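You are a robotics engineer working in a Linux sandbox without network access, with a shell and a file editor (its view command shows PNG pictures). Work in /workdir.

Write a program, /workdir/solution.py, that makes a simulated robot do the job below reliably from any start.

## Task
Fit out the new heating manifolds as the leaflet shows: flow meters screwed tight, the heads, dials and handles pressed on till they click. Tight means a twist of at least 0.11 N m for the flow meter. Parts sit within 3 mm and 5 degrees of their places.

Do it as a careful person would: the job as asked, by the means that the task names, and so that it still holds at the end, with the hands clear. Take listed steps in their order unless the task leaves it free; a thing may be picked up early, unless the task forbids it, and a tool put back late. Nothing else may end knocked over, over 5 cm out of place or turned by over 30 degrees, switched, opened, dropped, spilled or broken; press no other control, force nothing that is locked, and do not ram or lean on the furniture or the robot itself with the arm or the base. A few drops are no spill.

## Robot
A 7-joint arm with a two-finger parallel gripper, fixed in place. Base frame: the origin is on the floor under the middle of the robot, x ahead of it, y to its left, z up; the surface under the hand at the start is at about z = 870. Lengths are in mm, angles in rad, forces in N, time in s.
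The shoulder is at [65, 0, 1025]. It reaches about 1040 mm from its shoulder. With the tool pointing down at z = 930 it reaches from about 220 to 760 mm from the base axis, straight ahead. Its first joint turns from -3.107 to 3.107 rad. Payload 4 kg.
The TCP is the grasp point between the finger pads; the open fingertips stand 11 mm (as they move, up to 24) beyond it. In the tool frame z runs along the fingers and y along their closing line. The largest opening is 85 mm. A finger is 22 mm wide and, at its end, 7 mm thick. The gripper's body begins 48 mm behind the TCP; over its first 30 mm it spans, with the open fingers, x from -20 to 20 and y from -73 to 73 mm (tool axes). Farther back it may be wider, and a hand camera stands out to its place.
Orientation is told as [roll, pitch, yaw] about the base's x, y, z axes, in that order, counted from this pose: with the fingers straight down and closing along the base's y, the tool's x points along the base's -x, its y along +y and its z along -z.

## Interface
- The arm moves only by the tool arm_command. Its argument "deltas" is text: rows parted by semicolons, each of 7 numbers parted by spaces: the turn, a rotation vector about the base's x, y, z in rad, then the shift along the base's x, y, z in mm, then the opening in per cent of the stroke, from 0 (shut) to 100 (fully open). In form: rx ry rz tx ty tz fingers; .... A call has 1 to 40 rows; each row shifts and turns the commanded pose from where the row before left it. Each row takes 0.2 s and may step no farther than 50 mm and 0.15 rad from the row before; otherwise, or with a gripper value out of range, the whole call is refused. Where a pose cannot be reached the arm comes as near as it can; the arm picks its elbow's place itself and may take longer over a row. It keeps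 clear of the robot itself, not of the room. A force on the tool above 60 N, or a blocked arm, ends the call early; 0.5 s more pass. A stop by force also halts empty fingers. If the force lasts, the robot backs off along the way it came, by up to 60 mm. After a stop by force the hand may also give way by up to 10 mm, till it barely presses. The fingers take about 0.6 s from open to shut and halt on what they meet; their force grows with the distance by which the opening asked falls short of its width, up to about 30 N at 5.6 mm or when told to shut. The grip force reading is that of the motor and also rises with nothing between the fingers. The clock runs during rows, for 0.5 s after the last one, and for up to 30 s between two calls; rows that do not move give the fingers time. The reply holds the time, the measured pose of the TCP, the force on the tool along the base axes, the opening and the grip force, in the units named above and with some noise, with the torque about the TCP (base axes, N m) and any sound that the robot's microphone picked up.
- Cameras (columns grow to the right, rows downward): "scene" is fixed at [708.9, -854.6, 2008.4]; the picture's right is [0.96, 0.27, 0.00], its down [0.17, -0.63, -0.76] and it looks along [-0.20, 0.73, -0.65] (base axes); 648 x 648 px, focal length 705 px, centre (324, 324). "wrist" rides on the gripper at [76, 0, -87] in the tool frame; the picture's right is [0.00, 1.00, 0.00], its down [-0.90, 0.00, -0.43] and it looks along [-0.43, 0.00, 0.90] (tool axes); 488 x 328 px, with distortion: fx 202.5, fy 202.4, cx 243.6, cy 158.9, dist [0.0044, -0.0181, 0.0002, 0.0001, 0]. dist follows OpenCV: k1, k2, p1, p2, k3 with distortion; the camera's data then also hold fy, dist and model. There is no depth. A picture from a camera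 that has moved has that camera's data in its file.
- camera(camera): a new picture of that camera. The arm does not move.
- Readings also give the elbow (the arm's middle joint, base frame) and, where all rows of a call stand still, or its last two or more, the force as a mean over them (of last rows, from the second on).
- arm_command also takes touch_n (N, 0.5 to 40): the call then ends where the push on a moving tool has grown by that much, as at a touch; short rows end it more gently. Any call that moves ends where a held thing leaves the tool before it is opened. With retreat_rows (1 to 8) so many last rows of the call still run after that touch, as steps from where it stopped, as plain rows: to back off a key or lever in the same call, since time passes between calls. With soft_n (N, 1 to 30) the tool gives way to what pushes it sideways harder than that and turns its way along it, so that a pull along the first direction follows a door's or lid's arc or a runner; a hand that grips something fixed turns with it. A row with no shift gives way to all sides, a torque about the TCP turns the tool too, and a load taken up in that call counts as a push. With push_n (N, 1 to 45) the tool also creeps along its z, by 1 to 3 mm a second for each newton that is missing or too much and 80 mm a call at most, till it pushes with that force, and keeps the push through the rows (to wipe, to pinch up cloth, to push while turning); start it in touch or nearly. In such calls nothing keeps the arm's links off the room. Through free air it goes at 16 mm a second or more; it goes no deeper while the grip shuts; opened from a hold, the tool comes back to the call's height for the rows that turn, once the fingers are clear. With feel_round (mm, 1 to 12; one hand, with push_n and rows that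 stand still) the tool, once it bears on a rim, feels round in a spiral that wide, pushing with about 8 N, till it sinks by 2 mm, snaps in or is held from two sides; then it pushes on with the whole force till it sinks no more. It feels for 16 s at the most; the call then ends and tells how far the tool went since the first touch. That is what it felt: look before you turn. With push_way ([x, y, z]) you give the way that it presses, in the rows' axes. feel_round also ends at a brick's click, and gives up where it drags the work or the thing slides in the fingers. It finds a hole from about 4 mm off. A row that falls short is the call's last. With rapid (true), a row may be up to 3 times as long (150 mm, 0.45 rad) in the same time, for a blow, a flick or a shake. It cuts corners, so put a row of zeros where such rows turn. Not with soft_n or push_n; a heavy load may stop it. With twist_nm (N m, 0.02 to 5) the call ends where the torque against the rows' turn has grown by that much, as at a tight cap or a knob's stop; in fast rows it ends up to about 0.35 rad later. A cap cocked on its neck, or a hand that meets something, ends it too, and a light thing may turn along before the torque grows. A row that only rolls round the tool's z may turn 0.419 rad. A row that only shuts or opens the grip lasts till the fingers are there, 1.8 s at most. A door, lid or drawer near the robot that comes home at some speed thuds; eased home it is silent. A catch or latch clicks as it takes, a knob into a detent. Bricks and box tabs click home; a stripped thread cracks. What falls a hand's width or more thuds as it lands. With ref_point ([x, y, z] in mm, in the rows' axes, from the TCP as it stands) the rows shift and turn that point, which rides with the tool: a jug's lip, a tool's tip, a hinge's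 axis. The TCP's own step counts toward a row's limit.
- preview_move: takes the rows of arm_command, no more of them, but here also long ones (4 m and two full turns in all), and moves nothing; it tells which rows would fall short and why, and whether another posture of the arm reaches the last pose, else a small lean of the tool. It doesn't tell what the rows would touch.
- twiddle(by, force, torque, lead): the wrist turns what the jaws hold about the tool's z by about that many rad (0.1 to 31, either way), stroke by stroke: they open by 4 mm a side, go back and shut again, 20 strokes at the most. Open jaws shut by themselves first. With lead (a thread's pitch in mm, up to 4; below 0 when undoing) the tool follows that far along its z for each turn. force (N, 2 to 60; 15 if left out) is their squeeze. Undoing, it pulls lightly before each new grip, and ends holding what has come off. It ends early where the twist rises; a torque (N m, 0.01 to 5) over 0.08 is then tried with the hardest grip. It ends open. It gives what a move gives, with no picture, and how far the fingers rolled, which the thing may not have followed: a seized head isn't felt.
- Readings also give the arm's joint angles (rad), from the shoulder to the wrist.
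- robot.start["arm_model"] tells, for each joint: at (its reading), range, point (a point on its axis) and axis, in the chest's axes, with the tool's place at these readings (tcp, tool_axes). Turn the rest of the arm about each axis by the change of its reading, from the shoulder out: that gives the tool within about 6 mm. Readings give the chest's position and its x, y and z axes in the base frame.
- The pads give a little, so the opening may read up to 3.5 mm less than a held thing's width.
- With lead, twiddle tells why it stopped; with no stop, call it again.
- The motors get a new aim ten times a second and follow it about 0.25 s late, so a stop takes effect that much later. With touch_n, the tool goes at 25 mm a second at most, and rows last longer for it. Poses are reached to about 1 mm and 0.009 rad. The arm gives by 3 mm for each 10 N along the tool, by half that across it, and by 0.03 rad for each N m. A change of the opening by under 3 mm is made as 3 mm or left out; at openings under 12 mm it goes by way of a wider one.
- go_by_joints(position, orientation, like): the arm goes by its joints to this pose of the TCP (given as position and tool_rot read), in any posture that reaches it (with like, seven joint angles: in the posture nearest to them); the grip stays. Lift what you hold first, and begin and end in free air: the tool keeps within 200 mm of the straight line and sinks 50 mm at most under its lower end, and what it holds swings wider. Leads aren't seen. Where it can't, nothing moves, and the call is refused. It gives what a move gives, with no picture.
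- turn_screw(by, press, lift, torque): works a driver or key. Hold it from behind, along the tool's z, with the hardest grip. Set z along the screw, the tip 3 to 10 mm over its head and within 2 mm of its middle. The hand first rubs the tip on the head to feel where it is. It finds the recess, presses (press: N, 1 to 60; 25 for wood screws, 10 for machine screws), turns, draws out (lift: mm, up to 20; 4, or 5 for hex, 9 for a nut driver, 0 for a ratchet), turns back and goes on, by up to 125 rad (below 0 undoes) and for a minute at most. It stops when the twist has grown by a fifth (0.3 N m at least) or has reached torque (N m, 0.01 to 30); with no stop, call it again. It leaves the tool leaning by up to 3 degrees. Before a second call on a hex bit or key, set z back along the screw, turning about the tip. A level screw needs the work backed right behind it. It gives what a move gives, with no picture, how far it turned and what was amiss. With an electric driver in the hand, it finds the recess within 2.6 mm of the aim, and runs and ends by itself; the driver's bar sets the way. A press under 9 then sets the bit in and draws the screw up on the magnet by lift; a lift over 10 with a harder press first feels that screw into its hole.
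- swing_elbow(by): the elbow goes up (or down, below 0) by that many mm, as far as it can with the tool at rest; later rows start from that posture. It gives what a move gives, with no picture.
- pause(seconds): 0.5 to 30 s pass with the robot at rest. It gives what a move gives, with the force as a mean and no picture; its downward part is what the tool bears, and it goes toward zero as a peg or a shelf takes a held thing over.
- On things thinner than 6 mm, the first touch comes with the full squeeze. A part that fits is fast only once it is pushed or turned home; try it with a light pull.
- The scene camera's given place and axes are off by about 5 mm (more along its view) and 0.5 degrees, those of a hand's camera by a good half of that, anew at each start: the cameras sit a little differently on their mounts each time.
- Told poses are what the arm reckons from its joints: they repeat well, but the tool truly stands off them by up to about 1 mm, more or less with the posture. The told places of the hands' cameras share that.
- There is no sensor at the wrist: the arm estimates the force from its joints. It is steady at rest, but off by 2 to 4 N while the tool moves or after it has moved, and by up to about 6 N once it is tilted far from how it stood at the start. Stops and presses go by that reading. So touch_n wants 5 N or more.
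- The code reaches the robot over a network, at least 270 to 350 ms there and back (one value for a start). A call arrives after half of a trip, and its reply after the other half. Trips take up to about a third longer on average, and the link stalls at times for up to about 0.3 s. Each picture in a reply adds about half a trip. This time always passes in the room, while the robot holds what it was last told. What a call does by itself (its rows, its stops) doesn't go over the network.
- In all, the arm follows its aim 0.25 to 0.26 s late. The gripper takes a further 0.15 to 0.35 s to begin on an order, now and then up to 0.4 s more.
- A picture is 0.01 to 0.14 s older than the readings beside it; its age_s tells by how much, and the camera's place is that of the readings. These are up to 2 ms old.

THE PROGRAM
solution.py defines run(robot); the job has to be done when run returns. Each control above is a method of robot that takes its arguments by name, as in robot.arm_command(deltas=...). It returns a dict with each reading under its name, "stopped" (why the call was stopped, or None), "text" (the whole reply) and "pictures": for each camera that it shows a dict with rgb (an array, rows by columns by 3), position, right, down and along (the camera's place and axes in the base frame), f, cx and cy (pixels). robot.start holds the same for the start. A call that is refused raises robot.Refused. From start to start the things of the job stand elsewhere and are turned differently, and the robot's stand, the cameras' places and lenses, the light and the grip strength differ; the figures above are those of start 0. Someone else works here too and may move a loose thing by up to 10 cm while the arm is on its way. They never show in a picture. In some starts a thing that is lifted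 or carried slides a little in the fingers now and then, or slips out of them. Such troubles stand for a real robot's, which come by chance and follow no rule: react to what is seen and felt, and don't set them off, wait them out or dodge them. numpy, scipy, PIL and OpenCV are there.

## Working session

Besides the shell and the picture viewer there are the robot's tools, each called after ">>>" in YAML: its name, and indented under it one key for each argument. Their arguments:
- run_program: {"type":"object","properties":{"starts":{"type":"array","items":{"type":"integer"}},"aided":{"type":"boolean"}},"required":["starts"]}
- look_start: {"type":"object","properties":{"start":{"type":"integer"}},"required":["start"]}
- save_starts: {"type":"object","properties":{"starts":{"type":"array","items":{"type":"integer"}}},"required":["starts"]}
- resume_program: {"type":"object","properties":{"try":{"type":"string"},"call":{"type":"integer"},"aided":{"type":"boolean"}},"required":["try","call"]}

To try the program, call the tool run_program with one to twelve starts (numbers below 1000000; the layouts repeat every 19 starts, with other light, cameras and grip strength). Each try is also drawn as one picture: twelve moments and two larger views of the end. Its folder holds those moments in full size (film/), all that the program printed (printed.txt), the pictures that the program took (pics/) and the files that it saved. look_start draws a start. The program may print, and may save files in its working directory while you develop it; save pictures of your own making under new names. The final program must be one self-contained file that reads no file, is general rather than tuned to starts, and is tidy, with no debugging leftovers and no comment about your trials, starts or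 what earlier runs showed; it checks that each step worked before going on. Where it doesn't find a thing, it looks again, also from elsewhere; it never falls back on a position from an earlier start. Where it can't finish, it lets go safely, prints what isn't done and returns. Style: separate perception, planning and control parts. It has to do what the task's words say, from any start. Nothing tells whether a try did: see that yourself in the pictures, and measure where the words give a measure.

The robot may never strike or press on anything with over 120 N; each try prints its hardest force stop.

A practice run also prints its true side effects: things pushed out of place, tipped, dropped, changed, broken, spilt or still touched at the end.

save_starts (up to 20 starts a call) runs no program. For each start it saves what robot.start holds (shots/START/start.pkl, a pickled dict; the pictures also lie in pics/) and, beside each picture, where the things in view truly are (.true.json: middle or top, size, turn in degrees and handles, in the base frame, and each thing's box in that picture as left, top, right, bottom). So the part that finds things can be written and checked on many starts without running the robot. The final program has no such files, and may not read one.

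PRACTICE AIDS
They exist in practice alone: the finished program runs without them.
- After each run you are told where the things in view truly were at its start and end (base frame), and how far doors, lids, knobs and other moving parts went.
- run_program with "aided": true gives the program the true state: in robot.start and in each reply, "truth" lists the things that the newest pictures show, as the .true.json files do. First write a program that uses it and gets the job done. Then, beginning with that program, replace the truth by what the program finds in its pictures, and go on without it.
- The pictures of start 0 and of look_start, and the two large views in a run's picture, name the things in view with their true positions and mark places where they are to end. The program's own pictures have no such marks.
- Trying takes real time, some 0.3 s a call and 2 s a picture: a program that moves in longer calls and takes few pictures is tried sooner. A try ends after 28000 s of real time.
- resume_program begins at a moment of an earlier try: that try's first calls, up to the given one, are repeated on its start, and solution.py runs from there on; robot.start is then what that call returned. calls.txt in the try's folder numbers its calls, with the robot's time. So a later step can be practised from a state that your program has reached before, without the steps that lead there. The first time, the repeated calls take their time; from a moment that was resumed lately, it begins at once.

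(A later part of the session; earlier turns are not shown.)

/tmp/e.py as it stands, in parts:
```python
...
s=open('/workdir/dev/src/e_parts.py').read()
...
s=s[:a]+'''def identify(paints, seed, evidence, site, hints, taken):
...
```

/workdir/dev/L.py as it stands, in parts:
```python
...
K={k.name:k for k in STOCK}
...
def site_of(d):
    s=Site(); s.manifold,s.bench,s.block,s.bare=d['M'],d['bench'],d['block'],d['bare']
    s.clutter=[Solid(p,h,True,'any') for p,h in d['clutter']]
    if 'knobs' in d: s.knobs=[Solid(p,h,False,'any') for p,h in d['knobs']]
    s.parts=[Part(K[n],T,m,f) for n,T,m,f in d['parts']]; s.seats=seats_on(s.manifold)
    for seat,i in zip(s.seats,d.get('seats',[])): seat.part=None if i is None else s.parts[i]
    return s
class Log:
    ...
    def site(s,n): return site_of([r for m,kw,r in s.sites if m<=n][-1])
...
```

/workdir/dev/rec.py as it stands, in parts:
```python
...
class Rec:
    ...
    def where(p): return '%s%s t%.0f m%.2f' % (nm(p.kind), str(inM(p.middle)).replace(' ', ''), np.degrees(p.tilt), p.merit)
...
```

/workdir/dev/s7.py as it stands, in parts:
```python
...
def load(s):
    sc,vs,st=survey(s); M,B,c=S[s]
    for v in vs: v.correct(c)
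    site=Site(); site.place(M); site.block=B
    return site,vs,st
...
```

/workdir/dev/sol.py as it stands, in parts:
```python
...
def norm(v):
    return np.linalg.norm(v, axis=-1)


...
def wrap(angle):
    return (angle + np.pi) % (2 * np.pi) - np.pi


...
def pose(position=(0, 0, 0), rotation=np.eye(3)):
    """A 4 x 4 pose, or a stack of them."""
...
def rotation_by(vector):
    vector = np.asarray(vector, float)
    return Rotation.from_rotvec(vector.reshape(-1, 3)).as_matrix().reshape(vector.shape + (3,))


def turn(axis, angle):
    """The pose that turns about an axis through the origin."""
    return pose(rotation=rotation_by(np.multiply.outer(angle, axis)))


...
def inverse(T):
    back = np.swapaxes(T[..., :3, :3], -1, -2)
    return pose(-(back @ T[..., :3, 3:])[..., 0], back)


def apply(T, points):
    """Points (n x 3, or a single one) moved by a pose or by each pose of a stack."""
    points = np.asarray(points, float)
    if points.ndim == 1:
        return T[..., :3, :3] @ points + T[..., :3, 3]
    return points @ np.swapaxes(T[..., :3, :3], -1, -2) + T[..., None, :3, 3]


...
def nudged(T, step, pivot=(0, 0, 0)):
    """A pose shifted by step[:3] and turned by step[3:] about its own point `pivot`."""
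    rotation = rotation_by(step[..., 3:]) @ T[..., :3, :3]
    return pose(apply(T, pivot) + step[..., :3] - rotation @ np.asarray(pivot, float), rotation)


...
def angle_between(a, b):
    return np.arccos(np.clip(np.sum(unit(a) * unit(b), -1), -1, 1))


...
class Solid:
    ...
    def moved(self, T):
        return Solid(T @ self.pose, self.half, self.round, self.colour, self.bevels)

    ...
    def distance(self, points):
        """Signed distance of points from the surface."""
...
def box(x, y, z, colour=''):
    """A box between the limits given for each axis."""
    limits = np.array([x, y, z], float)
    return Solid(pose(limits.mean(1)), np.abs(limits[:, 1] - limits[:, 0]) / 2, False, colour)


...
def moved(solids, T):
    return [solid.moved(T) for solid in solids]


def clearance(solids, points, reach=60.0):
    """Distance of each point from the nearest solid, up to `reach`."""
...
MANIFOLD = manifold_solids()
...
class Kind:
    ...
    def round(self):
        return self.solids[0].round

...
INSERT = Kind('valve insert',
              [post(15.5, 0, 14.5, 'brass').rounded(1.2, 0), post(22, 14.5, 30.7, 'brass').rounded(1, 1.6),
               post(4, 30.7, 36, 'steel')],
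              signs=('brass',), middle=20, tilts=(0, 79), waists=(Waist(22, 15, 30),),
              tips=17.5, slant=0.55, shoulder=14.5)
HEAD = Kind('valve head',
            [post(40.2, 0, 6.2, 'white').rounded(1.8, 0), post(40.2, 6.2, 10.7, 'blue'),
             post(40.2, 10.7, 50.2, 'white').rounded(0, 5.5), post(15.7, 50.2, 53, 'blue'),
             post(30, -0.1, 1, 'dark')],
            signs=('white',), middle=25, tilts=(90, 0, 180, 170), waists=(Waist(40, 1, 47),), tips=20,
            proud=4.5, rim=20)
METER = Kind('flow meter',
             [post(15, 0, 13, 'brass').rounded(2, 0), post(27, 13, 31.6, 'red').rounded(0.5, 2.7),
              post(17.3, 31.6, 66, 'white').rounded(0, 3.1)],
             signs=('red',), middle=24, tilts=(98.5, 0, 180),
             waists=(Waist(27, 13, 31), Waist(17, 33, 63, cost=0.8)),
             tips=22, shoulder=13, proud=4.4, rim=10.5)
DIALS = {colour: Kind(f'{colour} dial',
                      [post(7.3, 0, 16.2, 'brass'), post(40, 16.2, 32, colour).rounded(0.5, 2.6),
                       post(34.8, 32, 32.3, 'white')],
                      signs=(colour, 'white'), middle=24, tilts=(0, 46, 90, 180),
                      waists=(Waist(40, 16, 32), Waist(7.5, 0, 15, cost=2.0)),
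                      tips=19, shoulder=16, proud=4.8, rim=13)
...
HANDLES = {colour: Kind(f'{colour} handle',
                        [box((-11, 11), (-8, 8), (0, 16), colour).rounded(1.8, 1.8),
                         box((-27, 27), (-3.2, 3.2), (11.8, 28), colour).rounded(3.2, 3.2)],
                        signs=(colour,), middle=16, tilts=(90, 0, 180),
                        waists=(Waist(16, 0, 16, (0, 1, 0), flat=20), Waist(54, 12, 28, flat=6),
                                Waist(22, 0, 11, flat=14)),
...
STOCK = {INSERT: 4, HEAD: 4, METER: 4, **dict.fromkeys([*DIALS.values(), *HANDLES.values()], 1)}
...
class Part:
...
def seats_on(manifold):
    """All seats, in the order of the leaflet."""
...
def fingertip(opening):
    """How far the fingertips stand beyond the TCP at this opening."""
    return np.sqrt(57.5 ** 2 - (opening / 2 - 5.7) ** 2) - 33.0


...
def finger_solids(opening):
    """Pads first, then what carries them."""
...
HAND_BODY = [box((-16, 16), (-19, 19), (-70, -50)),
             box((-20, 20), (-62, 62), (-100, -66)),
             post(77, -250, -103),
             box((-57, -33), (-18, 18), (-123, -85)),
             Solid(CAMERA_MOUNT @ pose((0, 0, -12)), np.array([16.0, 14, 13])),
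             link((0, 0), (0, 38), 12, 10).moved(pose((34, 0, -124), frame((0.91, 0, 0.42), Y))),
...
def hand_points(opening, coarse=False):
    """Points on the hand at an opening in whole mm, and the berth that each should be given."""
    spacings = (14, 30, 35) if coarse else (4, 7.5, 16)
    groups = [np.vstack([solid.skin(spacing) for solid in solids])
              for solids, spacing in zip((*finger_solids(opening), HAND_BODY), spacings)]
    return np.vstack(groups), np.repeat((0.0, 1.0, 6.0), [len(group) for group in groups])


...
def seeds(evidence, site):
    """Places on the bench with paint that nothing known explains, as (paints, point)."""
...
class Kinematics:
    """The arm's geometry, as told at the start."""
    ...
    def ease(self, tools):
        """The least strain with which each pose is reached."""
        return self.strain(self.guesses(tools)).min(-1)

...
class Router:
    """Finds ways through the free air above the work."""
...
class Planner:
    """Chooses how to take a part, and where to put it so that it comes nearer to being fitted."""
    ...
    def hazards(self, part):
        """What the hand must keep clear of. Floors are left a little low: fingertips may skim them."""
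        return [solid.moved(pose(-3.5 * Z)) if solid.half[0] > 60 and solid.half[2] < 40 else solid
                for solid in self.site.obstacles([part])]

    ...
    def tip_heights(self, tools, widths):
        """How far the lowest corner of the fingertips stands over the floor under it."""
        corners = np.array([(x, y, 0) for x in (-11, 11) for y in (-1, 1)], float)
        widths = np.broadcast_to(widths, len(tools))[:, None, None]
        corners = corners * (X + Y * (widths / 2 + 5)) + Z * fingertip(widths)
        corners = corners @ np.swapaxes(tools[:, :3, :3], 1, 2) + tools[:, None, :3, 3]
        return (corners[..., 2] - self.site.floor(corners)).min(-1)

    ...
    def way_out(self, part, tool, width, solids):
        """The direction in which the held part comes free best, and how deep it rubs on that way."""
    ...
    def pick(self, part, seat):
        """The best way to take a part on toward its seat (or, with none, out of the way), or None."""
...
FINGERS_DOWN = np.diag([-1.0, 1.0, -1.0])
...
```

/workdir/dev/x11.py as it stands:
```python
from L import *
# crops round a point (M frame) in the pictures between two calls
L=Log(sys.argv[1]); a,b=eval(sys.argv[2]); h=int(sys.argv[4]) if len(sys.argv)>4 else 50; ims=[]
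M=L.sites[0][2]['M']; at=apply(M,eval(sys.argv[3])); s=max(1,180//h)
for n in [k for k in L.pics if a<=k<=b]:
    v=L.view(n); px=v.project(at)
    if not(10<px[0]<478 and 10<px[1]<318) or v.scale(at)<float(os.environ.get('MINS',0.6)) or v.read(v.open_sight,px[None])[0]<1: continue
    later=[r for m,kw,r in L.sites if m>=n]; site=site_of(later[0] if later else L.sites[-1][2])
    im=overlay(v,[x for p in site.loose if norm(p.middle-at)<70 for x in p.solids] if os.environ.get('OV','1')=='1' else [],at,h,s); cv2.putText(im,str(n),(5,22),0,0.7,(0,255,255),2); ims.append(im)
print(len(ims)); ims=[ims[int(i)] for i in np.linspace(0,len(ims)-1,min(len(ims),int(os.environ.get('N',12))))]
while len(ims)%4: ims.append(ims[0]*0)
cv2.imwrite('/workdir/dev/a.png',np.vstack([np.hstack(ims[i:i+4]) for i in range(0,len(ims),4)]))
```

```bash
cd /workdir/dev; export OMP_NUM_THREADS=1; N=4 python x11.py 26_1 "300,340" "(6,-217,23)" 45; cp a.png b1.png; N=4 python x11.py 26_7 "124,150" "(37,-82,87)" 45; cp a.png b2.png;  N=4 python x11.py 26_3 "1375,1420" "(46,83,82)" 45; cp a.png b3.png; N=4 python x11.py 26_6 "1401,1440" "(0,56,20)" 45; cp a.png b4.png; python -c "
import cv2,numpy as np
cv2.imwrite('a.png',np.vstack([cv2.imread('b%d.png'%i) for i in (1,2,3,4)]))"; sed -n 60,293p src/a_geometry.py | grep -v '^$' | sed -n 40,200p
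```

```text
11
4
6
5
    colour: str = ''
    bevels: tuple = (0, 0)
    def moved(self, T):
        return Solid(T @ self.pose, self.half, self.round, self.colour, self.bevels)
    def rounded(self, *bevels):
        return replace(self, bevels=bevels)
    @cached_property
    def bounds(self):
        """The lowest and the highest corner of an upright box round the solid."""
        return self.pose[:3, 3] + np.outer((-1, 1), np.abs(self.pose[:3, :3]) @ self.half)
    def local(self, points):
        return (points - self.pose[:3, 3]) @ self.pose[:3, :3]
    def distance(self, points):
        """Signed distance of points from the surface."""
        p = np.abs(self.local(points))
        if self.round:
            gaps = [np.hypot(p[..., 0], p[..., 1]) - self.half[0], p[..., 2] - self.half[2]]
        else:
            gaps = [p[..., i] - self.half[i] for i in range(3)]
        outside = np.sqrt(sum(np.maximum(gap, 0) ** 2 for gap in gaps))
        return outside + np.minimum(np.maximum.reduce(gaps), 0)
    def entry(self, eye, rays):
        """How far along each unit ray from the eye the solid begins; infinite for a miss."""
        start, rays = self.local(eye), rays @ self.pose[:3, :3] + 1e-9
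        low, high = (-self.half - start) / rays, (self.half - start) / rays
        enter, leave = np.minimum(low, high), np.maximum(low, high)
        if self.round:
            spread = rays[..., 0] ** 2 + rays[..., 1] ** 2
            middle = -(rays[..., :2] @ start[:2]) / spread
            square = middle ** 2 - (start[:2] @ start[:2] - self.half[0] ** 2) / spread
            chord = np.sqrt(np.maximum(square, 0))
            enter[..., 0] = enter[..., 1] = middle - chord
            leave[..., 0] = leave[..., 1] = middle + chord
        enter = np.maximum(np.maximum(enter[..., 0], enter[..., 1]), enter[..., 2])
        leave = np.minimum(np.minimum(leave[..., 0], leave[..., 1]), leave[..., 2])
        return np.where((enter < leave) & (enter > 0), enter, np.inf)
    def edges(self, eye, spacing=2.0):
        """Points on the lines that may show as edges from the eye.
        Also returns their tangents, and how the bevels seem to shift them.
        """
        def line(middle, axis):
            length = self.half @ axis
            count = max(1, int(2 * length / spacing))
            steps = (np.arange(count) + 0.5) / count * 2 - 1
            return middle + np.outer(steps * length, axis), np.tile(axis, (count, 1))
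        if self.round:
            radius, (x, y, _) = self.half[0], self.local(eye)
            angles = circle(max(8, int(2 * np.pi * radius / spacing)))
            lines = [(heading(angles) * radius + Z * end * self.half[2], heading(angles + np.pi / 2))
                     for end in (-1, 1)]
            graze = np.arccos(radius / max(np.hypot(x, y), radius))
            lines += [line(heading(np.arctan2(y, x) + side * graze) * radius, Z) for side in (-1, 1)]
        else:
            lines = [line((a * u + b * v) * self.half, axis)
                     for u, v, axis in ((X, Y, Z), (Y, Z, X), (Z, X, Y))
                     for a, b in itertools.product((-1, 1), repeat=2)]
        points, tangents = map(np.vstack, zip(*lines))
        corners = np.sign(points) * (1 - np.abs(tangents))
        if self.round:
            corners[:, :2] = unit(points[:, :2])
        across = unit(np.cross(tangents, points - self.local(eye)))
        jut = np.sum(corners * across, 1)
        insets = np.where(points[:, 2] > 0, *self.bevels[::-1]) * (np.clip(jut, -1, 1) - jut)
        axes = self.pose[:3, :3].T
        return apply(self.pose, points), tangents @ axes, insets[:, None] * across @ axes
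    def patches(self, spacing):
        """Middles of small patches that tile the surface, with their normals times their areas."""
        def cells(half):
            count = max(1, round(2 * half / spacing))
            return ((np.arange(count) + 0.5) / count * 2 - 1) * half
        tiles = []
        if self.round:
            radius, length = self.half[0], self.half[2]
            ring = heading(circle(max(8, round(2 * np.pi * radius / spacing))))
            area = 4 * np.pi * radius * length / len(ring) / len(cells(length))
            tiles += [(ring * radius + Z * z, ring * area) for z in cells(length)]
            radii = cells(radius / 2) + radius / 2
            for r, end in itertools.product(radii, (-Z, Z)):
                ring = heading(circle(max(4, round(2 * np.pi * r / spacing))))
                area = 2 * np.pi * r * radius / len(radii) / len(ring)
                tiles.append((ring * r + end * length, ring * 0 + end * area))
        else:
            for (u, v, w), end in itertools.product(((X, Y, Z), (Y, Z, X), (Z, X, Y)), (-1, 1)):
                face = np.array([a * u + b * v for a in cells(self.half @ u) for b in cells(self.half @ v)])
                area = 4 * (self.half @ u) * (self.half @ v) / len(face)
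                tiles.append((face + end * w * self.half, face * 0 + end * w * area))
        points, normals = map(np.vstack, zip(*tiles))
        return apply(self.pose, points), normals @ self.pose[:3, :3].T
    def outline(self):
        """Points whose convex hull is the solid."""
        if self.round:
            rim = heading(circle(24)) * self.half[0]
            points = np.vstack([rim - Z * self.half[2], rim + Z * self.half[2]])
        else:
            points = np.array(list(itertools.product((-1, 1), repeat=3))) * self.half
        return apply(self.pose, points)
    def skin(self, spacing):
        """Points all over the surface, edges included."""
        def steps(half):
            return np.linspace(-half, half, int(np.ceil(2 * half / spacing)) + 1)
        if self.round:
            radius, length = self.half[0], self.half[2]
            rim = heading(circle(max(8, int(2 * np.pi * radius / spacing)))) * radius
            disc = np.array([[x, y, 0] for x in steps(radius) for y in steps(radius)] + [[0, 0, 0]])
            disc = disc[norm(disc) < radius - 1]
            points = np.vstack([rim + Z * z for z in steps(length)]
                               + [disc + Z * length, disc - Z * length])
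        else:
            points = np.array(list(itertools.product(*map(steps, self.half))))
            points = points[np.isclose(np.abs(points), self.half).any(1)]
        return apply(self.pose, points)
def box(x, y, z, colour=''):
    """A box between the limits given for each axis."""
    limits = np.array([x, y, z], float)
    return Solid(pose(limits.mean(1)), np.abs(limits[:, 1] - limits[:, 0]) / 2, False, colour)
def rod(start, end, diameter, colour=''):
    start, end = np.array(start, float), np.array(end, float)
    axes = frame(end - start, Y if abs(unit(end - start)[0]) > 0.9 else X)
    half = np.array([diameter, diameter, norm(end - start)]) / 2
    return Solid(pose((start + end) / 2, axes), half, True, colour)
def post(diameter, bottom, top, colour='', at=(0, 0)):
    return rod((*at, bottom), (*at, top), diameter, colour)
def moved(solids, T):
    return [solid.moved(T) for solid in solids]
def clearance(solids, points, reach=60.0):
    """Distance of each point from the nearest solid, up to `reach`."""
    flat = points.reshape(-1, 3)
    result = np.full(len(flat), reach)
    if len(flat) and solids:
        x, y, z = columns = flat.T.copy()
        lows, highs = np.stack([solid.bounds for solid in solids], 1) + [[[-reach]], [[reach]]]
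        for i in np.flatnonzero(np.all((lows < columns.max(1)) & (highs > columns.min(1)), 1)):
            low, high = lows[i], highs[i]
            near = np.flatnonzero((z < high[2]) & (x > low[0]) & (x < high[0]) & (y > low[1]) & (y < high[1]))
            if len(near):
                result[near] = np.minimum(result[near], solids[i].distance(flat[near]))
    return result.reshape(points.shape[:-1])
def cast(solids, eye, rays):
    """The distance to, and the number of, the first solid along each ray (-1 for none)."""
    entries = np.array([np.full(rays.shape[:-1], np.inf)] + [s.entry(eye, rays) for s in solids])
    return entries.min(0), entries.argmin(0) - 1
def hidden(solids, eye, points, slack=0.5):
    """Which points cannot be seen from the eye."""
    sight = np.linspace(points.mean(0), eye, 24)
    slop = norm(points - sight[0]).max() + norm(sight[1] - sight[0])
    solids = [solid for solid in solids if solid.distance(sight).min() < slop]
    return cast(solids, eye, unit(points - eye))[0] < norm(points - eye) - slack
```

View /workdir/dev/a.png

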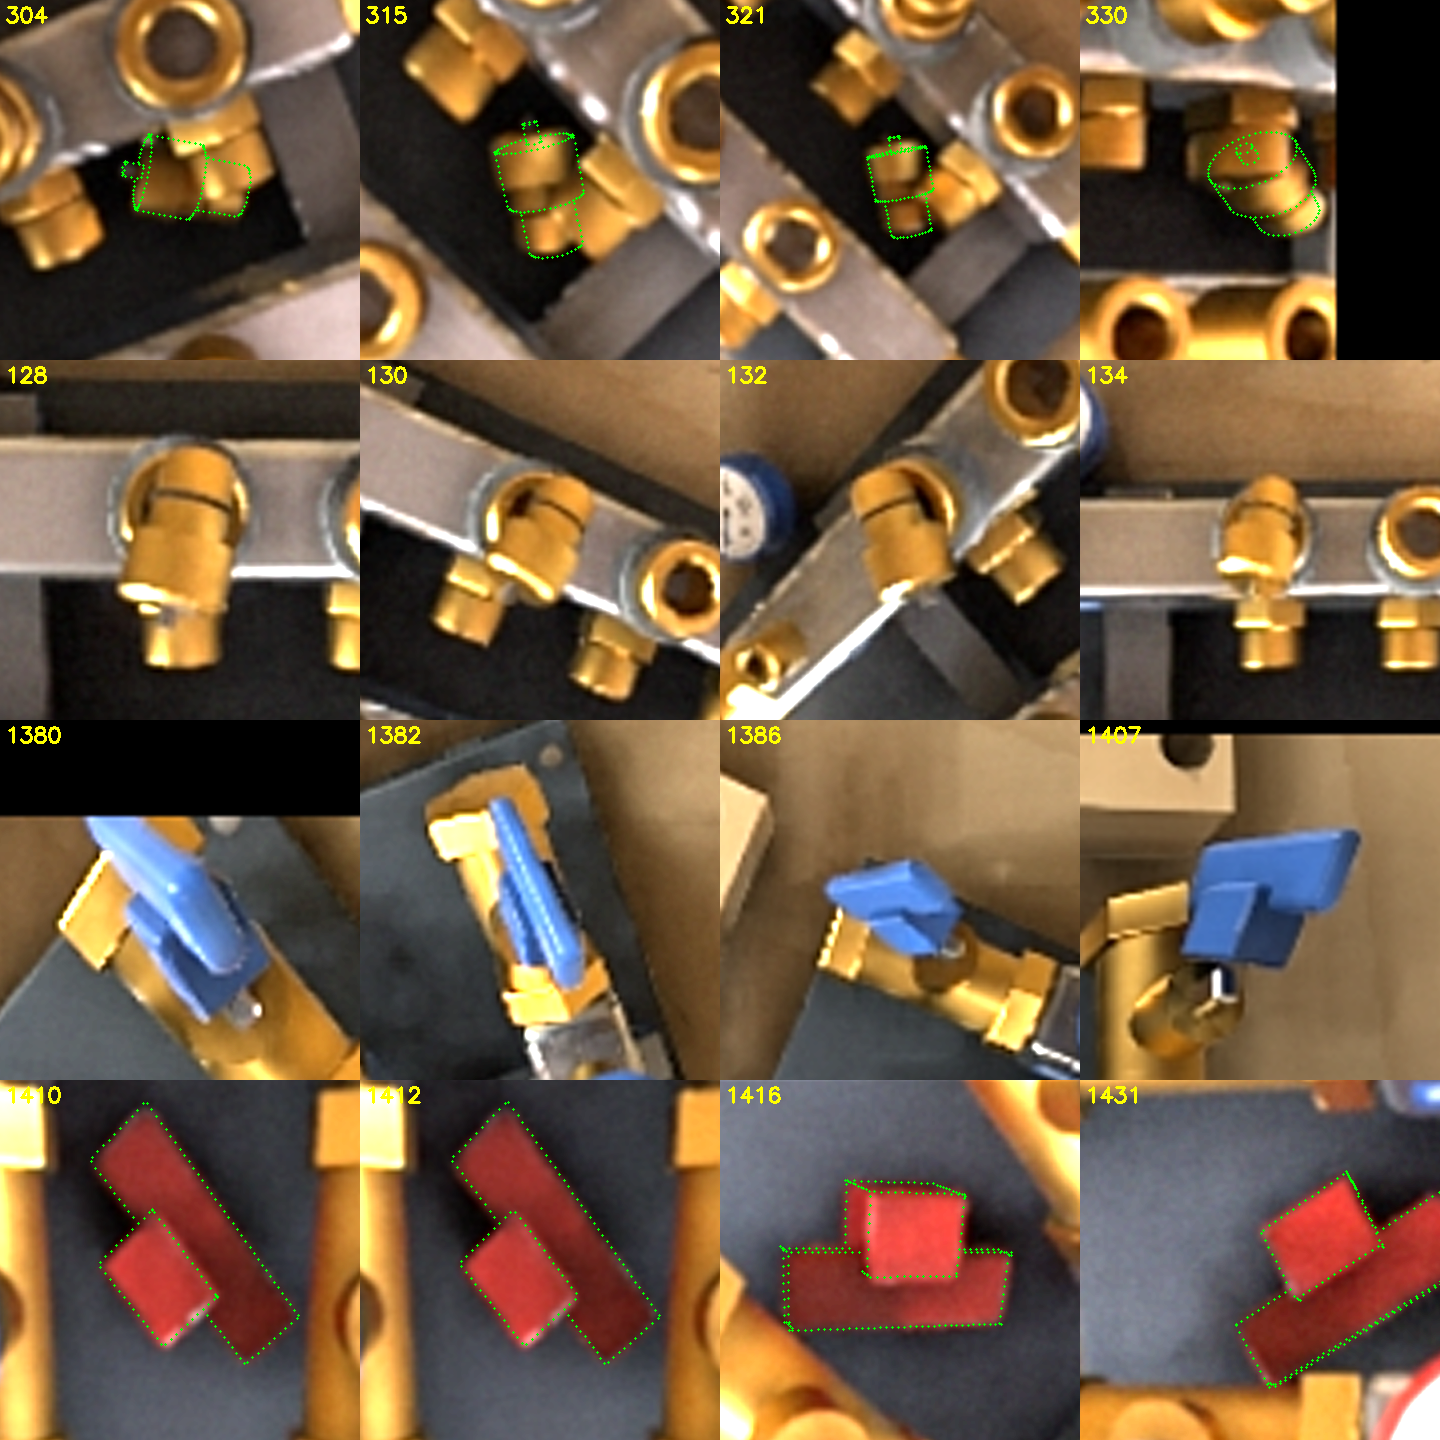

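```bash
cd /workdir/dev; export OMP_NUM_THREADS=1; cp -r src src_w11b; cat > nk1.py <<'E'
from L import *
# settled poses in the nooks of the manifolds (manifold frame)
rng=np.random.default_rng(1); seats=seats_on(np.eye(4))
def fitted(kind):
    n={INSERT:rng.integers(0,4),HEAD:rng.integers(4,8),METER:rng.integers(8,12)}.get(kind,12 if 'dial' in kind.name else 14)
    return int(n)
def com(kind):
    v=[(np.pi*s.half[0]**2*2*s.half[2] if s.round else 8*s.half.prod()) for s in kind.solids]
    return np.average([s.pose[:3,3] for s in kind.solids],0,v)
out=[]
for kind,count in ((INSERT,40),(HEAD,25),(METER,30),(DIALS['red'],30),(HANDLES['red'],30)):
    skin=np.vstack([s.skin(3.0) for s in kind.solids]); skin=skin[clearance(kind.solids,skin)>-0.3]; c=com(kind); k=0
    while k<count:
        n=fitted(kind); solids=MANIFOLD+[x for s in seats[:n] for x in moved(s.kind.solids,s.pose)]+[box((-900,900),(-900,900),(-50,0))]
        y=rng.uniform(-250,-40) if n<12 else rng.uniform(-70,100) if rng.uniform()<0.7 else rng.uniform(-250,-40)
        T=pose((rng.uniform(-22,22),y,140),Rotation.random(random_state=rng.integers(1e6)).as_matrix())@pose(-c)
        solids=[s for s in solids if s.distance(np.array([0,y,50.]))<110]
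        if clearance(solids,apply(T,skin),3.).min()<0: continue
        for it in range(260):
            sg=2.0 if it<120 else 0.8 if it<200 else 0.3
            steps=rng.normal(size=(24,6))*sg*rng.uniform(.2,1,(24,1))*(1,1,1,.05,.05,.05); steps[0]=(0,0,-sg,0,0,0)
            Ts=nudged(T,steps,c); ok=clearance(solids,apply(Ts,skin),1.).min(1)>-0.2
            score=apply(Ts,c)[:,2]+0.25*norm(steps*(1,1,0,12,12,12))+1e3*~ok
            if score.min()<apply(T,c)[2]: T=Ts[score.argmin()]
        p=apply(T,c)
        if abs(p[0])<60 and -290<p[1]<105: out.append((kind.name,n,T)); k+=1
pickle.dump(out,open('nooks.pkl','wb'))
for name in dict.fromkeys(o[0] for o in out):
    print(name,' '.join('%d,%d,%d/%d'%(*apply(T,com(K[name])),np.degrees(angle_between(T[:3,2],Z))) for nm,n,T in out if nm==name))
E
time python nk1.py
```

```text
valve insert 6,-208,28/151 5,-259,33/80 2,-158,28/149 -9,-135,23/82 -9,-204,23/78 -5,-164,22/89 -10,-201,28/147 -10,-186,31/20 -9,-172,23/86 -4,-215,23/81 -10,-256,32/89 -10,-217,22/89 -10,-60,23/80 -10,-223,23/82 2,-105,28/137 -15,-192,29/0 1,-210,23/77 -7,-61,22/89 6,-211,29/161 25,-210,63/38 2,-159,22/86 14,-88,64/150 -11,-100,22/88 -1,-112,23/81 -2,-62,23/80 -3,-206,31/19 -13,-161,22/89 0,-264,32/90 3,-229,58/90 5,-158,28/140 -13,-186,23/81 1,-42,37/147 -2,-158,22/89 8,-81,59/98 -7,-206,23/77 -7,-231,55/67 7,-263,32/89 7,-111,23/77 0,-107,22/86 -8,-61,22/90
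valve head -4,-132,73/6 -3,-44,43/56 -4,-87,72/86 0,-271,49/171 -7,-220,69/22 -8,-224,63/76 -4,-154,56/54 2,-109,66/100 -7,-164,68/131 -6,-201,58/129 -6,-113,58/126 0,-173,67/94 -9,-140,72/147 -3,-82,70/133 -6,-154,56/58 -6,-104,56/51 4,-181,68/78 4,-52,44/22 1,-204,59/50 -6,-102,58/119 -6,-153,56/51 -8,-189,69/25 -5,-54,45/148 -3,-88,66/96 0,-204,59/49
flow meter -11,-105,25/90 -7,-210,37/50 -12,-163,25/98 -10,-79,61/87 5,-165,56/88 11,-158,43/19 -12,-148,25/96 -9,-218,27/83 1,-209,41/35 -2,-163,40/127 1,-209,38/44 -5,-53,31/108 2,-211,40/127 4,-160,42/134 -9,-198,25/90 -1,-206,37/49 4,-191,60/95 1,-158,38/44 7,-231,61/86 -9,-198,25/90 -11,-94,25/91 -3,-59,42/0 -15,-119,55/51 -9,-216,27/83 -6,-153,41/131 -12,-84,27/102 9,-82,59/117 0,-238,57/136 -12,-136,25/90 -7,-162,39/43
red dial 0,94,31/90 0,-53,37/90 7,57,31/44 -1,87,31/44 -1,-50,34/27 -10,-226,62/68 -5,25,31/44 -1,-55,31/90 -2,61,20/179 -5,-58,31/89 -2,3,31/44 -2,-23,40/46 -10,-138,59/170 -3,-51,27/157 0,98,31/44 -6,-149,60/73 -2,85,20/179 -5,26,20/179 3,-32,41/44 0,80,20/179 -7,0,31/89 6,58,31/44 -6,-203,33/111 -1,-55,26/161 -8,-81,65/86 -5,-60,33/117 -3,35,20/179 -3,-41,35/18 -1,43,20/179 -2,-206,33/109
red handle 6,3,21/89 -4,95,25/0 5,-12,37/64 5,10,21/85 -6,22,19/90 -3,-59,38/80 -6,24,20/98 -2,52,20/109 -10,-250,53/77 9,-52,38/89 -15,52,24/140 -1,62,31/44 -9,-51,32/163 -13,45,29/26 2,87,19/90 -6,-54,31/43 -1,36,20/91 5,-10,33/150 -12,-190,26/160 -2,-61,21/91 -3,-203,20/90 -6,-163,19/89 6,-33,36/160 -7,-69,25/179 0,-35,35/80 -7,32,39/87 6,-31,29/90 -6,65,27/30 6,34,20/100 -7,72,20/106
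real	0m27.465s
user	0m23.593s
sys	0m3.733s
```

```bash
cd /workdir/dev; export OMP_NUM_THREADS=1; cat > nk2.py <<'E'
from L import *
from collections import defaultdict
cases=pickle.load(open('nooks.pkl','rb'))
def bases():
    if not os.path.exists('bases.pkl'):
        out=[]
        for tag in ('26_1','26_2','26_3','26_6','26_7','26_8','26_9','26_10'):
            L=Log(tag); out.append(({k:v for k,v in L.start.items() if k not in('pictures','truth')},L.sites[0][2]))
        pickle.dump(out,open('bases.pkl','wb'))
    return pickle.load(open('bases.pkl','rb'))
B=bases(); kins=[Kinematics(b[0]) for b in B]
def case(i):
    name,n,T=cases[i]; kin=kins[i%len(B)]; site=site_of(B[i%len(B)][1]); site.parts=[]
    for seat in site.seats[:n]:
        p=Part(seat.kind,seat.pose,1,True); site.parts.append(p); seat.part=p
    part=Part(K[name],site.manifold@T,0.9); site.parts.append(part)
    seat=next(s for s in site.seats if s.kind is part.kind and s.part is None)
    return Planner(kin,site,Router(kin,site)),part,seat
if __name__=='__main__':
    res=defaultdict(list); t=time.time()
    for i in eval(sys.argv[1]) if len(sys.argv)>1 else range(len(cases)):
        pl,part,seat=case(i); k=pl.pick(part,seat)
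        res[part.kind.name].append('%d:%s'%(i,'N' if k is None else '%.0f'%k.cost))
    for name,r in res.items(): print(name,sum('N' in x for x in r),'/',len(r),' '.join(r))
    print(time.time()-t)
E
time python nk2.py
```

```text
valve insert 35 / 40 0:N 1:N 2:N 3:N 4:N 5:N 6:N 7:N 8:N 9:N 10:N 11:N 12:N 13:N 14:N 15:N 16:N 17:N 18:N 19:N 20:N 21:N 22:N 23:N 24:N 25:N 26:N 27:N 28:11 29:N 30:18 31:N 32:N 33:15 34:N 35:8 36:20 37:N 38:N 39:N
valve head 13 / 25 40:1 41:N 42:7 43:13 44:1 45:11 46:N 47:16 48:N 49:N 50:N 51:22 52:12 53:12 54:N 55:N 56:13 57:N 58:N 59:N 60:N 61:1 62:N 63:18 64:N
flow meter 17 / 30 65:N 66:15 67:N 68:11 69:16 70:16 71:N 72:N 73:13 74:N 75:N 76:N 77:N 78:N 79:18 80:N 81:28 82:N 83:17 84:20 85:18 86:6 87:N 88:N 89:N 90:N 91:20 92:N 93:N 94:13
red dial 12 / 30 95:11 96:N 97:6 98:7 99:N 100:N 101:9 102:20 103:18 104:21 105:7 106:N 107:N 108:19 109:5 110:N 111:17 112:22 113:N 114:17 115:12 116:N 117:N 118:20 119:N 120:N 121:19 122:6 123:19 124:N
red handle 26 / 30 125:N 126:5 127:N 128:N 129:N 130:N 131:N 132:N 133:15 134:N 135:N 136:N 137:N 138:N 139:N 140:N 141:N 142:N 143:N 144:N 145:N 146:N 147:N 148:N 149:24 150:N 151:N 152:N 153:N 154:16
151.72272157669067
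real	2m33.832s
user	2m31.061s
sys	0m1.459s
```

```bash
cd /workdir/dev; export OMP_NUM_THREADS=1; cat > nk3.py <<'E'
from nk2 import *
@lru_cache(None)
def fine(kind):
    p=np.vstack([s.skin(2.5) for s in kind.solids]); return p[clearance(kind.solids,p)>-0.3]
def squeeze(kind,tips):
    """tips: poses of the fingertips in the part's frame"""
    x,y,z=np.moveaxis(np.float32(apply(inverse(tips),fine(kind))),-1,0)
    out=np.maximum(np.abs(x)-11,z)
    def span(y,inside): 
        hi,lo=np.where(inside,y,-99).max(-1),np.where(inside,y,99).min(-1); return hi-lo,(hi+lo)/2
    width,mid=span(y,out<0); wide,midw=span(y,out<1.5)
    wedge=(width-span(y,out<-2.5)[0])/5
    twist=(width-np.min([span(y+s*0.15*u,out<0)[0] for u in (x,z) for s in(-1,1)],0))/(0.15*np.maximum(width,5))
    return width,mid,wedge,twist,wide+2*np.abs(midw-mid)
@lru_cache(None)
def near_points(opening):
    pads,link=finger_solids(opening)
    g=[np.vstack([s.skin(d) for s in ss]) for ss,d in ((pads,6),(link,10),(HAND_BODY,25))]
    P=np.vstack(g); Bt=np.repeat((0.,.5,3.),[len(x) for x in g]); keep=P[:,2]>-150
    return P[keep],Bt[keep]
def gaps(solids,tools,op):
    P,Bt=near_points(op); return (clearance(solids,apply(tools,P),8.)-Bt).min(-1)
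def free(pl,part,verbose=False):
    kind=part.kind; solids=pl.hazards(part); solids=[s for s in solids if s.distance(part.middle)<220]
    M=pl.site.manifold; rng=np.random.default_rng(0); centre=apply(part.pose,Z*kind.length/2)
    def grips(st):
        tips=pose(centre,M[:3,:3])@pose(rotation=rotation_by(st[:,:3]*(1,1,0)))@turn(Z,st[:,2])@pose(rotation=FINGERS_DOWN)@pose(st[:,3:4]*X+st[:,4:5]*Z)
        w,mid,wedge,twist,wide=squeeze(kind,inverse(part.pose)@tips); w=np.clip(w,0,78); wide=np.clip(wide,0,78)
        tools=tips@pose(mid[:,None]*Y-fingertip(w)[:,None]*Z)
        risk=np.minimum(12*np.maximum(wedge,0)**1.5+12*np.maximum(twist,0)**2,40)+40*(w<5)
        return tools,w,wide,risk
    def cost(st):
        tools,w,wide,risk=grips(st); g=np.zeros(len(st)); ops=np.int32((wide+5)/3+0.5)*3
        for op in set(ops):
            k=ops==op; T=tools[k]
            g[k]=np.minimum.reduce([gaps(solids,T,op),gaps(solids,T@pose(-14*Z),op),gaps(part.solids,T,op)+0.5])
        th=pl.tip_heights(tools,w)
        return risk+np.where(g>0,6*np.exp(-np.abs(g)/2.2),6-3*g)+5*np.maximum(1.5-th,0)+np.minimum(pl.kinematics.ease(tools),20)+3*np.maximum(angle_between(tools[:,:3,2],-Z)-0.5,0),g,risk
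    spread=np.array([.3,.3,.4,7,8]); st=rng.normal(size=(600,5))*spread*(1,1,0,1.3,1.3); st[:,2]=rng.uniform(0,2*np.pi,600)
    c=cost(st)[0]; seeds=[]
    for s in st[np.argsort(c)]:
        if len(seeds)<6 and all(abs(wrap(s[2]-o[2]))>0.5 for o in seeds): seeds.append(s)
    pop=np.array(seeds)[:,None]
    for r in range(10):
        new=pop[:,np.arange(40)%pop.shape[1]]+rng.normal(size=(len(pop),40,5))*spread*0.7*0.75**r
        pop=np.concatenate([pop,new],1); c=cost(pop.reshape(-1,5))[0].reshape(len(pop),-1)
        o=np.argsort(c,1)[:,:5]; pop=np.take_along_axis(pop,o[...,None],1)
        if r in(3,6): pop=pop[np.argsort(c.min(1))[:len(pop)//2+1]]
    st=pop[:,0]; c,g,risk=cost(st); i=c.argmin(); tools,w,wide,_=grips(st)
    return c[i],g[i],risk[i],w[i],tools[i],wide[i]
if __name__=='__main__':
    res=defaultdict(list); t=time.time()
    for i in eval(sys.argv[1]):
        pl,part,seat=case(i); c,g,risk,w,tool,wide=free(pl,part)
        way,rub=pl.way_out(part,tool,w,pl.hazards(part))
        res[part.kind.name].append('%d:c%.0f g%.1f r%.0f w%.0f u%.0f;'%(i,c,g,risk,w,rub))
    for name,r in res.items(): print(name,' '.join(r))
    print(time.time()-t)
E
time python nk3.py "range(0,155,2)"
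```

```text
valve insert 0:c4 g1.3 r0 w16 u2; 2:c4 g1.2 r0 w16 u1; 4:c3 g1.8 r0 w37 u0; 6:c2 g2.3 r0 w15 u0; 8:c3 g1.7 r0 w37 u2; 10:c1 g3.9 r0 w25 u0; 12:c6 g0.2 r0 w36 u2; 14:c6 g0.4 r1 w17 u2; 16:c7 g0.6 r2 w26 u1; 18:c2 g2.7 r0 w15 u2; 20:c6 g0.9 r2 w28 u5; 22:c1 g3.3 r0 w25 u3; 24:c4 g0.8 r0 w25 u1; 26:c3 g1.9 r0 w37 u0; 28:c1 g4.1 r0 w27 u0; 30:c1 g3.5 r0 w36 u0; 32:c5 g1.2 r1 w23 u1; 34:c5 g0.8 r1 w27 u2; 36:c1 g4.1 r0 w36 u0; 38:c4 g1.9 r1 w25 u0;
valve head 40:c1 g4.0 r0 w41 u0; 42:c1 g3.8 r0 w41 u0; 44:c1 g4.0 r0 w41 u0; 46:c1 g5.0 r0 w60 u0; 48:c1 g4.0 r0 w64 u0; 50:c1 g3.6 r0 w64 u0; 52:c1 g3.9 r0 w41 u0; 54:c1 g4.8 r0 w60 u0; 56:c1 g4.7 r0 w60 u0; 58:c1 g5.0 r0 w60 u0; 60:c1 g3.9 r0 w64 u0; 62:c1 g4.0 r0 w64 u0; 64:c1 g5.0 r0 w60 u0;
flow meter 66:c2 g4.1 r1 w19 u0; 68:c1 g4.2 r0 w33 u0; 70:c1 g3.8 r0 w17 u2; 72:c3 g1.4 r0 w67 u0; 74:c4 g2.2 r2 w25 u2; 76:c1 g3.7 r0 w38 u1; 78:c3 g3.3 r1 w27 u1; 80:c3 g2.9 r1 w20 u3; 82:c2 g2.4 r0 w17 u2; 84:c3 g2.1 r0 w68 u2; 86:c1 g4.0 r0 w17 u0; 88:c3 g2.2 r1 w55 u1; 90:c2 g3.6 r1 w38 u1; 92:c1 g5.0 r0 w38 u0; 94:c1 g3.6 r0 w18 u0;
red dial 96:c2 g3.7 r0 w42 u0; 98:c1 g3.7 r0 w43 u0; 100:c1 g4.9 r0 w17 u0; 102:c1 g5.0 r1 w18 u0; 104:c1 g3.7 r0 w17 u0; 106:c1 g3.8 r0 w43 u0; 108:c3 g4.0 r2 w33 u0; 110:c2 g2.8 r0 w38 u0; 112:c1 g5.0 r0 w7 u1; 114:c1 g5.0 r0 w7 u0; 116:c1 g4.0 r0 w42 u0; 118:c2 g5.0 r1 w8 u0; 120:c3 g2.1 r1 w38 u1; 122:c1 g4.2 r0 w41 u0; 124:c2 g2.2 r0 w38 u4;
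red handle 126:c1 g4.6 r0 w57 u0; 128:c2 g3.4 r0 w27 u1; 130:c2 g3.7 r1 w8 u0; 132:c1 g5.0 r1 w29 u0; 134:c2 g3.7 r1 w8 u1; 136:c1 g4.0 r0 w30 u0; 138:c1 g3.3 r0 w6 u0; 140:c5 g1.1 r1 w32 u2; 142:c1 g5.0 r0 w40 u0; 144:c3 g1.5 r0 w27 u2; 146:c5 g0.3 r0 w39 u3; 148:c3 g3.7 r1 w25 u5; 150:c1 g4.6 r0 w17 u0; 152:c3 g4.1 r2 w34 u0; 154:c1 g5.0 r0 w22 u0;
65.22370886802673
real	1m6.017s
user	1m4.164s
sys	0m0.561s
```

```bash
cd /workdir/dev; export OMP_NUM_THREADS=1; python - <<'E'
from sol import *
for op in (20,40,70):
    P,B=hand_points(op); print(op,len(P),[int((B==b).sum()) for b in (0,1,6)],len(hand_points(op,True)[0]))
print({k.name:len(k.skin) for k in STOCK})
E
sed -n 1,120p src/g_motion.py | grep -n -A14 "def ease"; grep -n "least(\|askew_on_ends\|snug" src/*.py; cat ed.py; cat build.py
```

```text
20 1945 [600, 808, 537] 370
40 1945 [600, 808, 537] 370
70 1945 [600, 808, 537] 370
{'valve insert': 181, 'valve head': 786, 'flow meter': 270, 'blue dial': 369, 'red dial': 369, 'blue handle': 264, 'red handle': 264}
86:    def ease(self, tools):
87-        """The least strain with which each pose is reached."""
88-        return self.strain(self.guesses(tools)).min(-1)
89-
90-    def solve(self, tools, joints):
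91-        """Exact postures near the given ones; not a number where there is none."""
92-        joints = joints.copy()
93-        weights = np.array([1, 1, 0.3, 1, 1, 1, 1])
94-        for _ in range(12):
95-            now, points, axes = self.forward(joints)
96-            error = np.concatenate([(tools - now)[..., :3, 3] / 300, turn_between(now, tools)], -1)
97-            if np.abs(error).max() < 2e-4:
98-                break
99-            swings = np.cross(axes, now[..., None, :3, 3] - points) / 300
100-            jacobian = np.concatenate([swings, axes], -1) * weights[:, None]
src/h_grasp.py:60:def askew_on_ends(side, slope, skew, depth, aside):
src/h_grasp.py:70:def least(cost, spread, rounds=12, count=120):
src/h_grasp.py:292:    def snug_grip(self, part, solids, side):
src/h_grasp.py:297:            tools, risks = askew_on_ends(side, *(states[:, 1:] + (-0.07, 0, 6, 0)).T)
src/h_grasp.py:308:        (tool,), (held,), (risk,) = grips_at(least(cost, (0.2, 0.08, 0.15, 4, 4))[None])
src/h_grasp.py:319:                tool, grip = self.snug_grip(part, solids, side)
def sub(f,a,b,n=1):
    p='/workdir/dev/src/'+f; s=open(p).read(); assert s.count(a)>=1,(f,a); assert n==0 or s.count(a)==n,(f,a,s.count(a)); open(p,'w').write(s.replace(a,b))
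import glob,sys
def source(upto='z'):
    return ''.join(open(f).read() for f in sorted(glob.glob('/workdir/dev/src/*.py')) if f.split('/')[-1][0]<=upto)
if __name__=='__main__':
    s=source()
    open('/workdir/dev/sol.py','w').write(s)
    for extra in sys.argv[1:]: s+='\n\n'+open(extra).read()
    open('/workdir/solution.py','w').write(s)
```

```bash
cd /workdir/dev; export OMP_NUM_THREADS=1; sed -n 50,100p src/a_geometry.py; python - <<'E'
from sol import *
print(sorted({(len(hand_points(o)[0]),len(hand_points(o,True)[0])) for o in range(86)}))
print([(o,len(hand_points(o)[0]),len(hand_points(o,True)[0])) for o in range(0,86,5)])
E
sed -n 135,215p src/g_motion.py
```

```text
def pose(position=(0, 0, 0), rotation=np.eye(3)):
    """A 4 x 4 pose, or a stack of them."""
    position = np.asarray(position, float)
    shape = np.broadcast_shapes(position.shape[:-1], rotation.shape[:-2])
    result = np.zeros(shape + (4, 4))
    result[..., :3, :3], result[..., :3, 3], result[..., 3, 3] = rotation, position, 1
    return result


def rotation_by(vector):
    vector = np.asarray(vector, float)
    return Rotation.from_rotvec(vector.reshape(-1, 3)).as_matrix().reshape(vector.shape + (3,))


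def turn(axis, angle):
    """The pose that turns about an axis through the origin."""
    return pose(rotation=rotation_by(np.multiply.outer(angle, axis)))


def frame(z_axis, x_hint):
    """The rotation with this z axis and its x axis nearest to the hint."""
    z_axis = unit(np.asarray(z_axis, float))
    y_axis = unit(np.cross(z_axis, x_hint))
    return np.stack(np.broadcast_arrays(np.cross(y_axis, z_axis), y_axis, z_axis), -1)


def inverse(T):
    back = np.swapaxes(T[..., :3, :3], -1, -2)
    return pose(-(back @ T[..., :3, 3:])[..., 0], back)


def apply(T, points):
    """Points (n x 3, or a single one) moved by a pose or by each pose of a stack."""
    points = np.asarray(points, float)
    if points.ndim == 1:
        return T[..., :3, :3] @ points + T[..., :3, 3]
    return points @ np.swapaxes(T[..., :3, :3], -1, -2) + T[..., None, :3, 3]


def shifted(T, offset):
    return pose(T[..., :3, 3] + offset, T[..., :3, :3])


def nudged(T, step, pivot=(0, 0, 0)):
    """A pose shifted by step[:3] and turned by step[3:] about its own point `pivot`."""
    rotation = rotation_by(step[..., 3:]) @ T[..., :3, :3]
    return pose(apply(T, pivot) + step[..., :3] - rotation @ np.asarray(pivot, float), rotation)


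def turn_between(a, b):
    """The rotation vector, in base axes, that takes pose a to pose b."""
[(1921, 362), (1945, 370)]
[(0, 1945, 370), (5, 1945, 370), (10, 1945, 370), (15, 1945, 370), (20, 1945, 370), (25, 1945, 370), (30, 1945, 370), (35, 1945, 370), (40, 1945, 370), (45, 1945, 370), (50, 1945, 370), (55, 1945, 370), (60, 1945, 370), (65, 1945, 370), (70, 1945, 370), (75, 1945, 370), (80, 1921, 362), (85, 1921, 362)]
                           200 * norm(turn_between(before[0], after[0])))
        costs = totals + lengths * (risk[0] + risk[1][:, None])
        costs[np.abs(numbers[:, None] - numbers) > 3] = np.inf
        totals = costs.min(1)
        origins.append(costs.argmin(1))
    chosen = [len(numbers) // 2]
    for origin in reversed(origins):
        chosen.insert(0, origin[chosen[0]])
    return lanes[np.arange(len(lanes)), chosen]


class Router:
    """Finds ways through the free air above the work."""

    MARGIN = 18.0

    def __init__(self, kinematics, site):
        self.kinematics, self.site = kinematics, site
        self.random = np.random.default_rng(0)

    def room(self, joints, points):
        """Clearance of the arm, and of these points that ride with the tool."""
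        tool = self.kinematics.forward(joints)[0]
        limbs = clearance(self.site.furniture() + [MAST], self.kinematics.limbs(joints), 120.0) - 55
        return np.min([self.headroom(tool, points), limbs.min(-1),
                       self.kinematics.elbow_room(joints) + self.MARGIN], 0)

    def headroom(self, tools, points):
        solids = self.site.skyline() + self.kinematics.body
        return clearance(solids, apply(tools, points), 30.0).min(-1)

    def drawn_back(self, tools, points, margin):
        """These poses, drawn out from between the knobs."""
        bench = self.site.bench
        deep = apply(inverse(bench) @ tools, points)[..., 0].max(-1) + margin - BENCH_DEPTH
        return shifted(tools, -np.maximum(deep, 0)[..., None] * bench[:3, 0])

    def aloft(self, tool, points):
        """The pose above this one, and out from between the knobs, from which the arm may swing."""
        tools = shifted(self.drawn_back(tool, points, 6), np.outer(np.arange(0, 200, 10), Z))
        roofs = [solid for solid in self.site.skyline() if solid.half[2] < 200]
        clear = clearance(roofs, apply(tools, points), 30.0).min(-1) > self.MARGIN + 2
        return tools[clear.argmax()] if clear.any() else tools[-1]

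    def lanes(self, tools, postures):
        """Poses in stages from one pose to another, each stage with lanes to either side.

        The tool turns as it would if the joints went evenly from one posture to the other.
        """
        way, sweep = (tools[1] - tools[0])[:3, 3], postures[1] - postures[0]
        count = int(max(norm(way[:2]) / 20, np.abs(sweep).max() / 0.08)) + 2
        shares = np.pad(np.linspace(0, 1, count), 7, 'edge')[:, None]
        line = pose(tools[0][:3, 3] + shares * way,
                    self.kinematics.forward(postures[0] + shares * sweep)[0][:, :3, :3])
        inward, along = self.site.bench[:3, :2].T
        aside = inward if abs(way @ inward) < abs(way @ along) + 60 else along
        return shifted(line[:, None], np.outer(np.arange(-40, 41) * 7, aside))

    def low_way(self, tools, postures, points):
        """Poses that take a held part from above one pose to above another, or None.

        The way keeps low and away from the bench's edge, so that a part that slips is not lost.
        """
        relief = Relief(self.site)
        lanes = self.drawn_back(self.lanes(tools, postures), np.vstack([points, WRIST]), 14)
        lanes[..., 2, 3] += self.MARGIN - relief.headroom(lanes, points)
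        edge, _, height = np.moveaxis(apply(inverse(self.site.bench), lanes[..., :3, 3]), -1, 0)
        risks = 0.05 + np.exp(-edge / np.maximum(1.5 * height - 35, 30)) + height / 500
        way = safest_lanes(lanes, risks + np.minimum(self.kinematics.ease(lanes), 100) / 25)
        way = way[np.r_[True, np.abs(np.diff(way, axis=0)).max((1, 2)) > 1e-6]]
        legs = np.linspace(way[:-1], way[1:], 5)
        needs = (legs[..., 2, 3] + self.MARGIN - relief.headroom(legs, points)).max(0)
        heights = np.maximum(np.r_[tools[0][2, 3], needs], np.r_[needs, tools[1][2, 3]])
        way[:, 2, 3] = ndimage.grey_closing(heights, 5, mode='nearest')
        return way if np.all(np.isfinite(self.kinematics.ease(way))) else None

    def route(self, start, goal, points):
        """Postures between which the joints may turn evenly; none if no way is found."""
        ends = self.room(np.array([start, goal]), points)

        def free(a, b):
```

```bash
cd /workdir/dev; export OMP_NUM_THREADS=1; python - <<'E'
from sol import *
for o in (0,20,40,60,75,80,85): print(o,[round(2*s.half[2],1) for s in finger_solids(o)[1][:4]])
E
grep -n "hand_points" src/*.py | cut -c1-150
```

```text
0 [np.float64(13.5), np.float64(27.8), np.float64(66.2), np.float64(65.4)]
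20 [np.float64(13.5), np.float64(27.8), np.float64(64.3), np.float64(65.4)]
40 [np.float64(13.5), np.float64(27.8), np.float64(62.9), np.float64(65.5)]
60 [np.float64(13.5), np.float64(27.8), np.float64(61.5), np.float64(65.5)]
75 [np.float64(13.5), np.float64(27.8), np.float64(60.2), np.float64(65.6)]
80 [np.float64(13.5), np.float64(27.8), np.float64(59.7), np.float64(65.6)]
85 [np.float64(13.5), np.float64(27.8), np.float64(59.1), np.float64(65.6)]
src/b_models.py:282:def hand_points(opening, coarse=False):
src/h_grasp.py:22:        return np.vstack([hand_points(int(self.width), True)[0], apply(inverse(self.tool), kind.hull)])
src/h_grasp.py:84:        points, berths = hand_points(int(grip.width + 2))
src/h_grasp.py:146:        points, berths = hand_points(int(min(opening, STROKE)), coarse)
src/h_grasp.py:261:        if clearance(self.kinematics.body, apply(steps, hand_points(85, True)[0])).min() < 15:
src/h_grasp.py:356:                    path = np.array([self.router.aloft(near, hand_points(opening, True)[0]), near, tools[i]])
src/h_grasp.py:419:        points, berths = hand_points(0)
src/h_grasp.py:435:            path = np.array([self.router.aloft(near, hand_points(0, True)[0]), near, tools[i]])
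src/j_arm.py:131:        return hand_points(round(self.arm.asked), True)[0] if self.cargo is None else self.cargo
```

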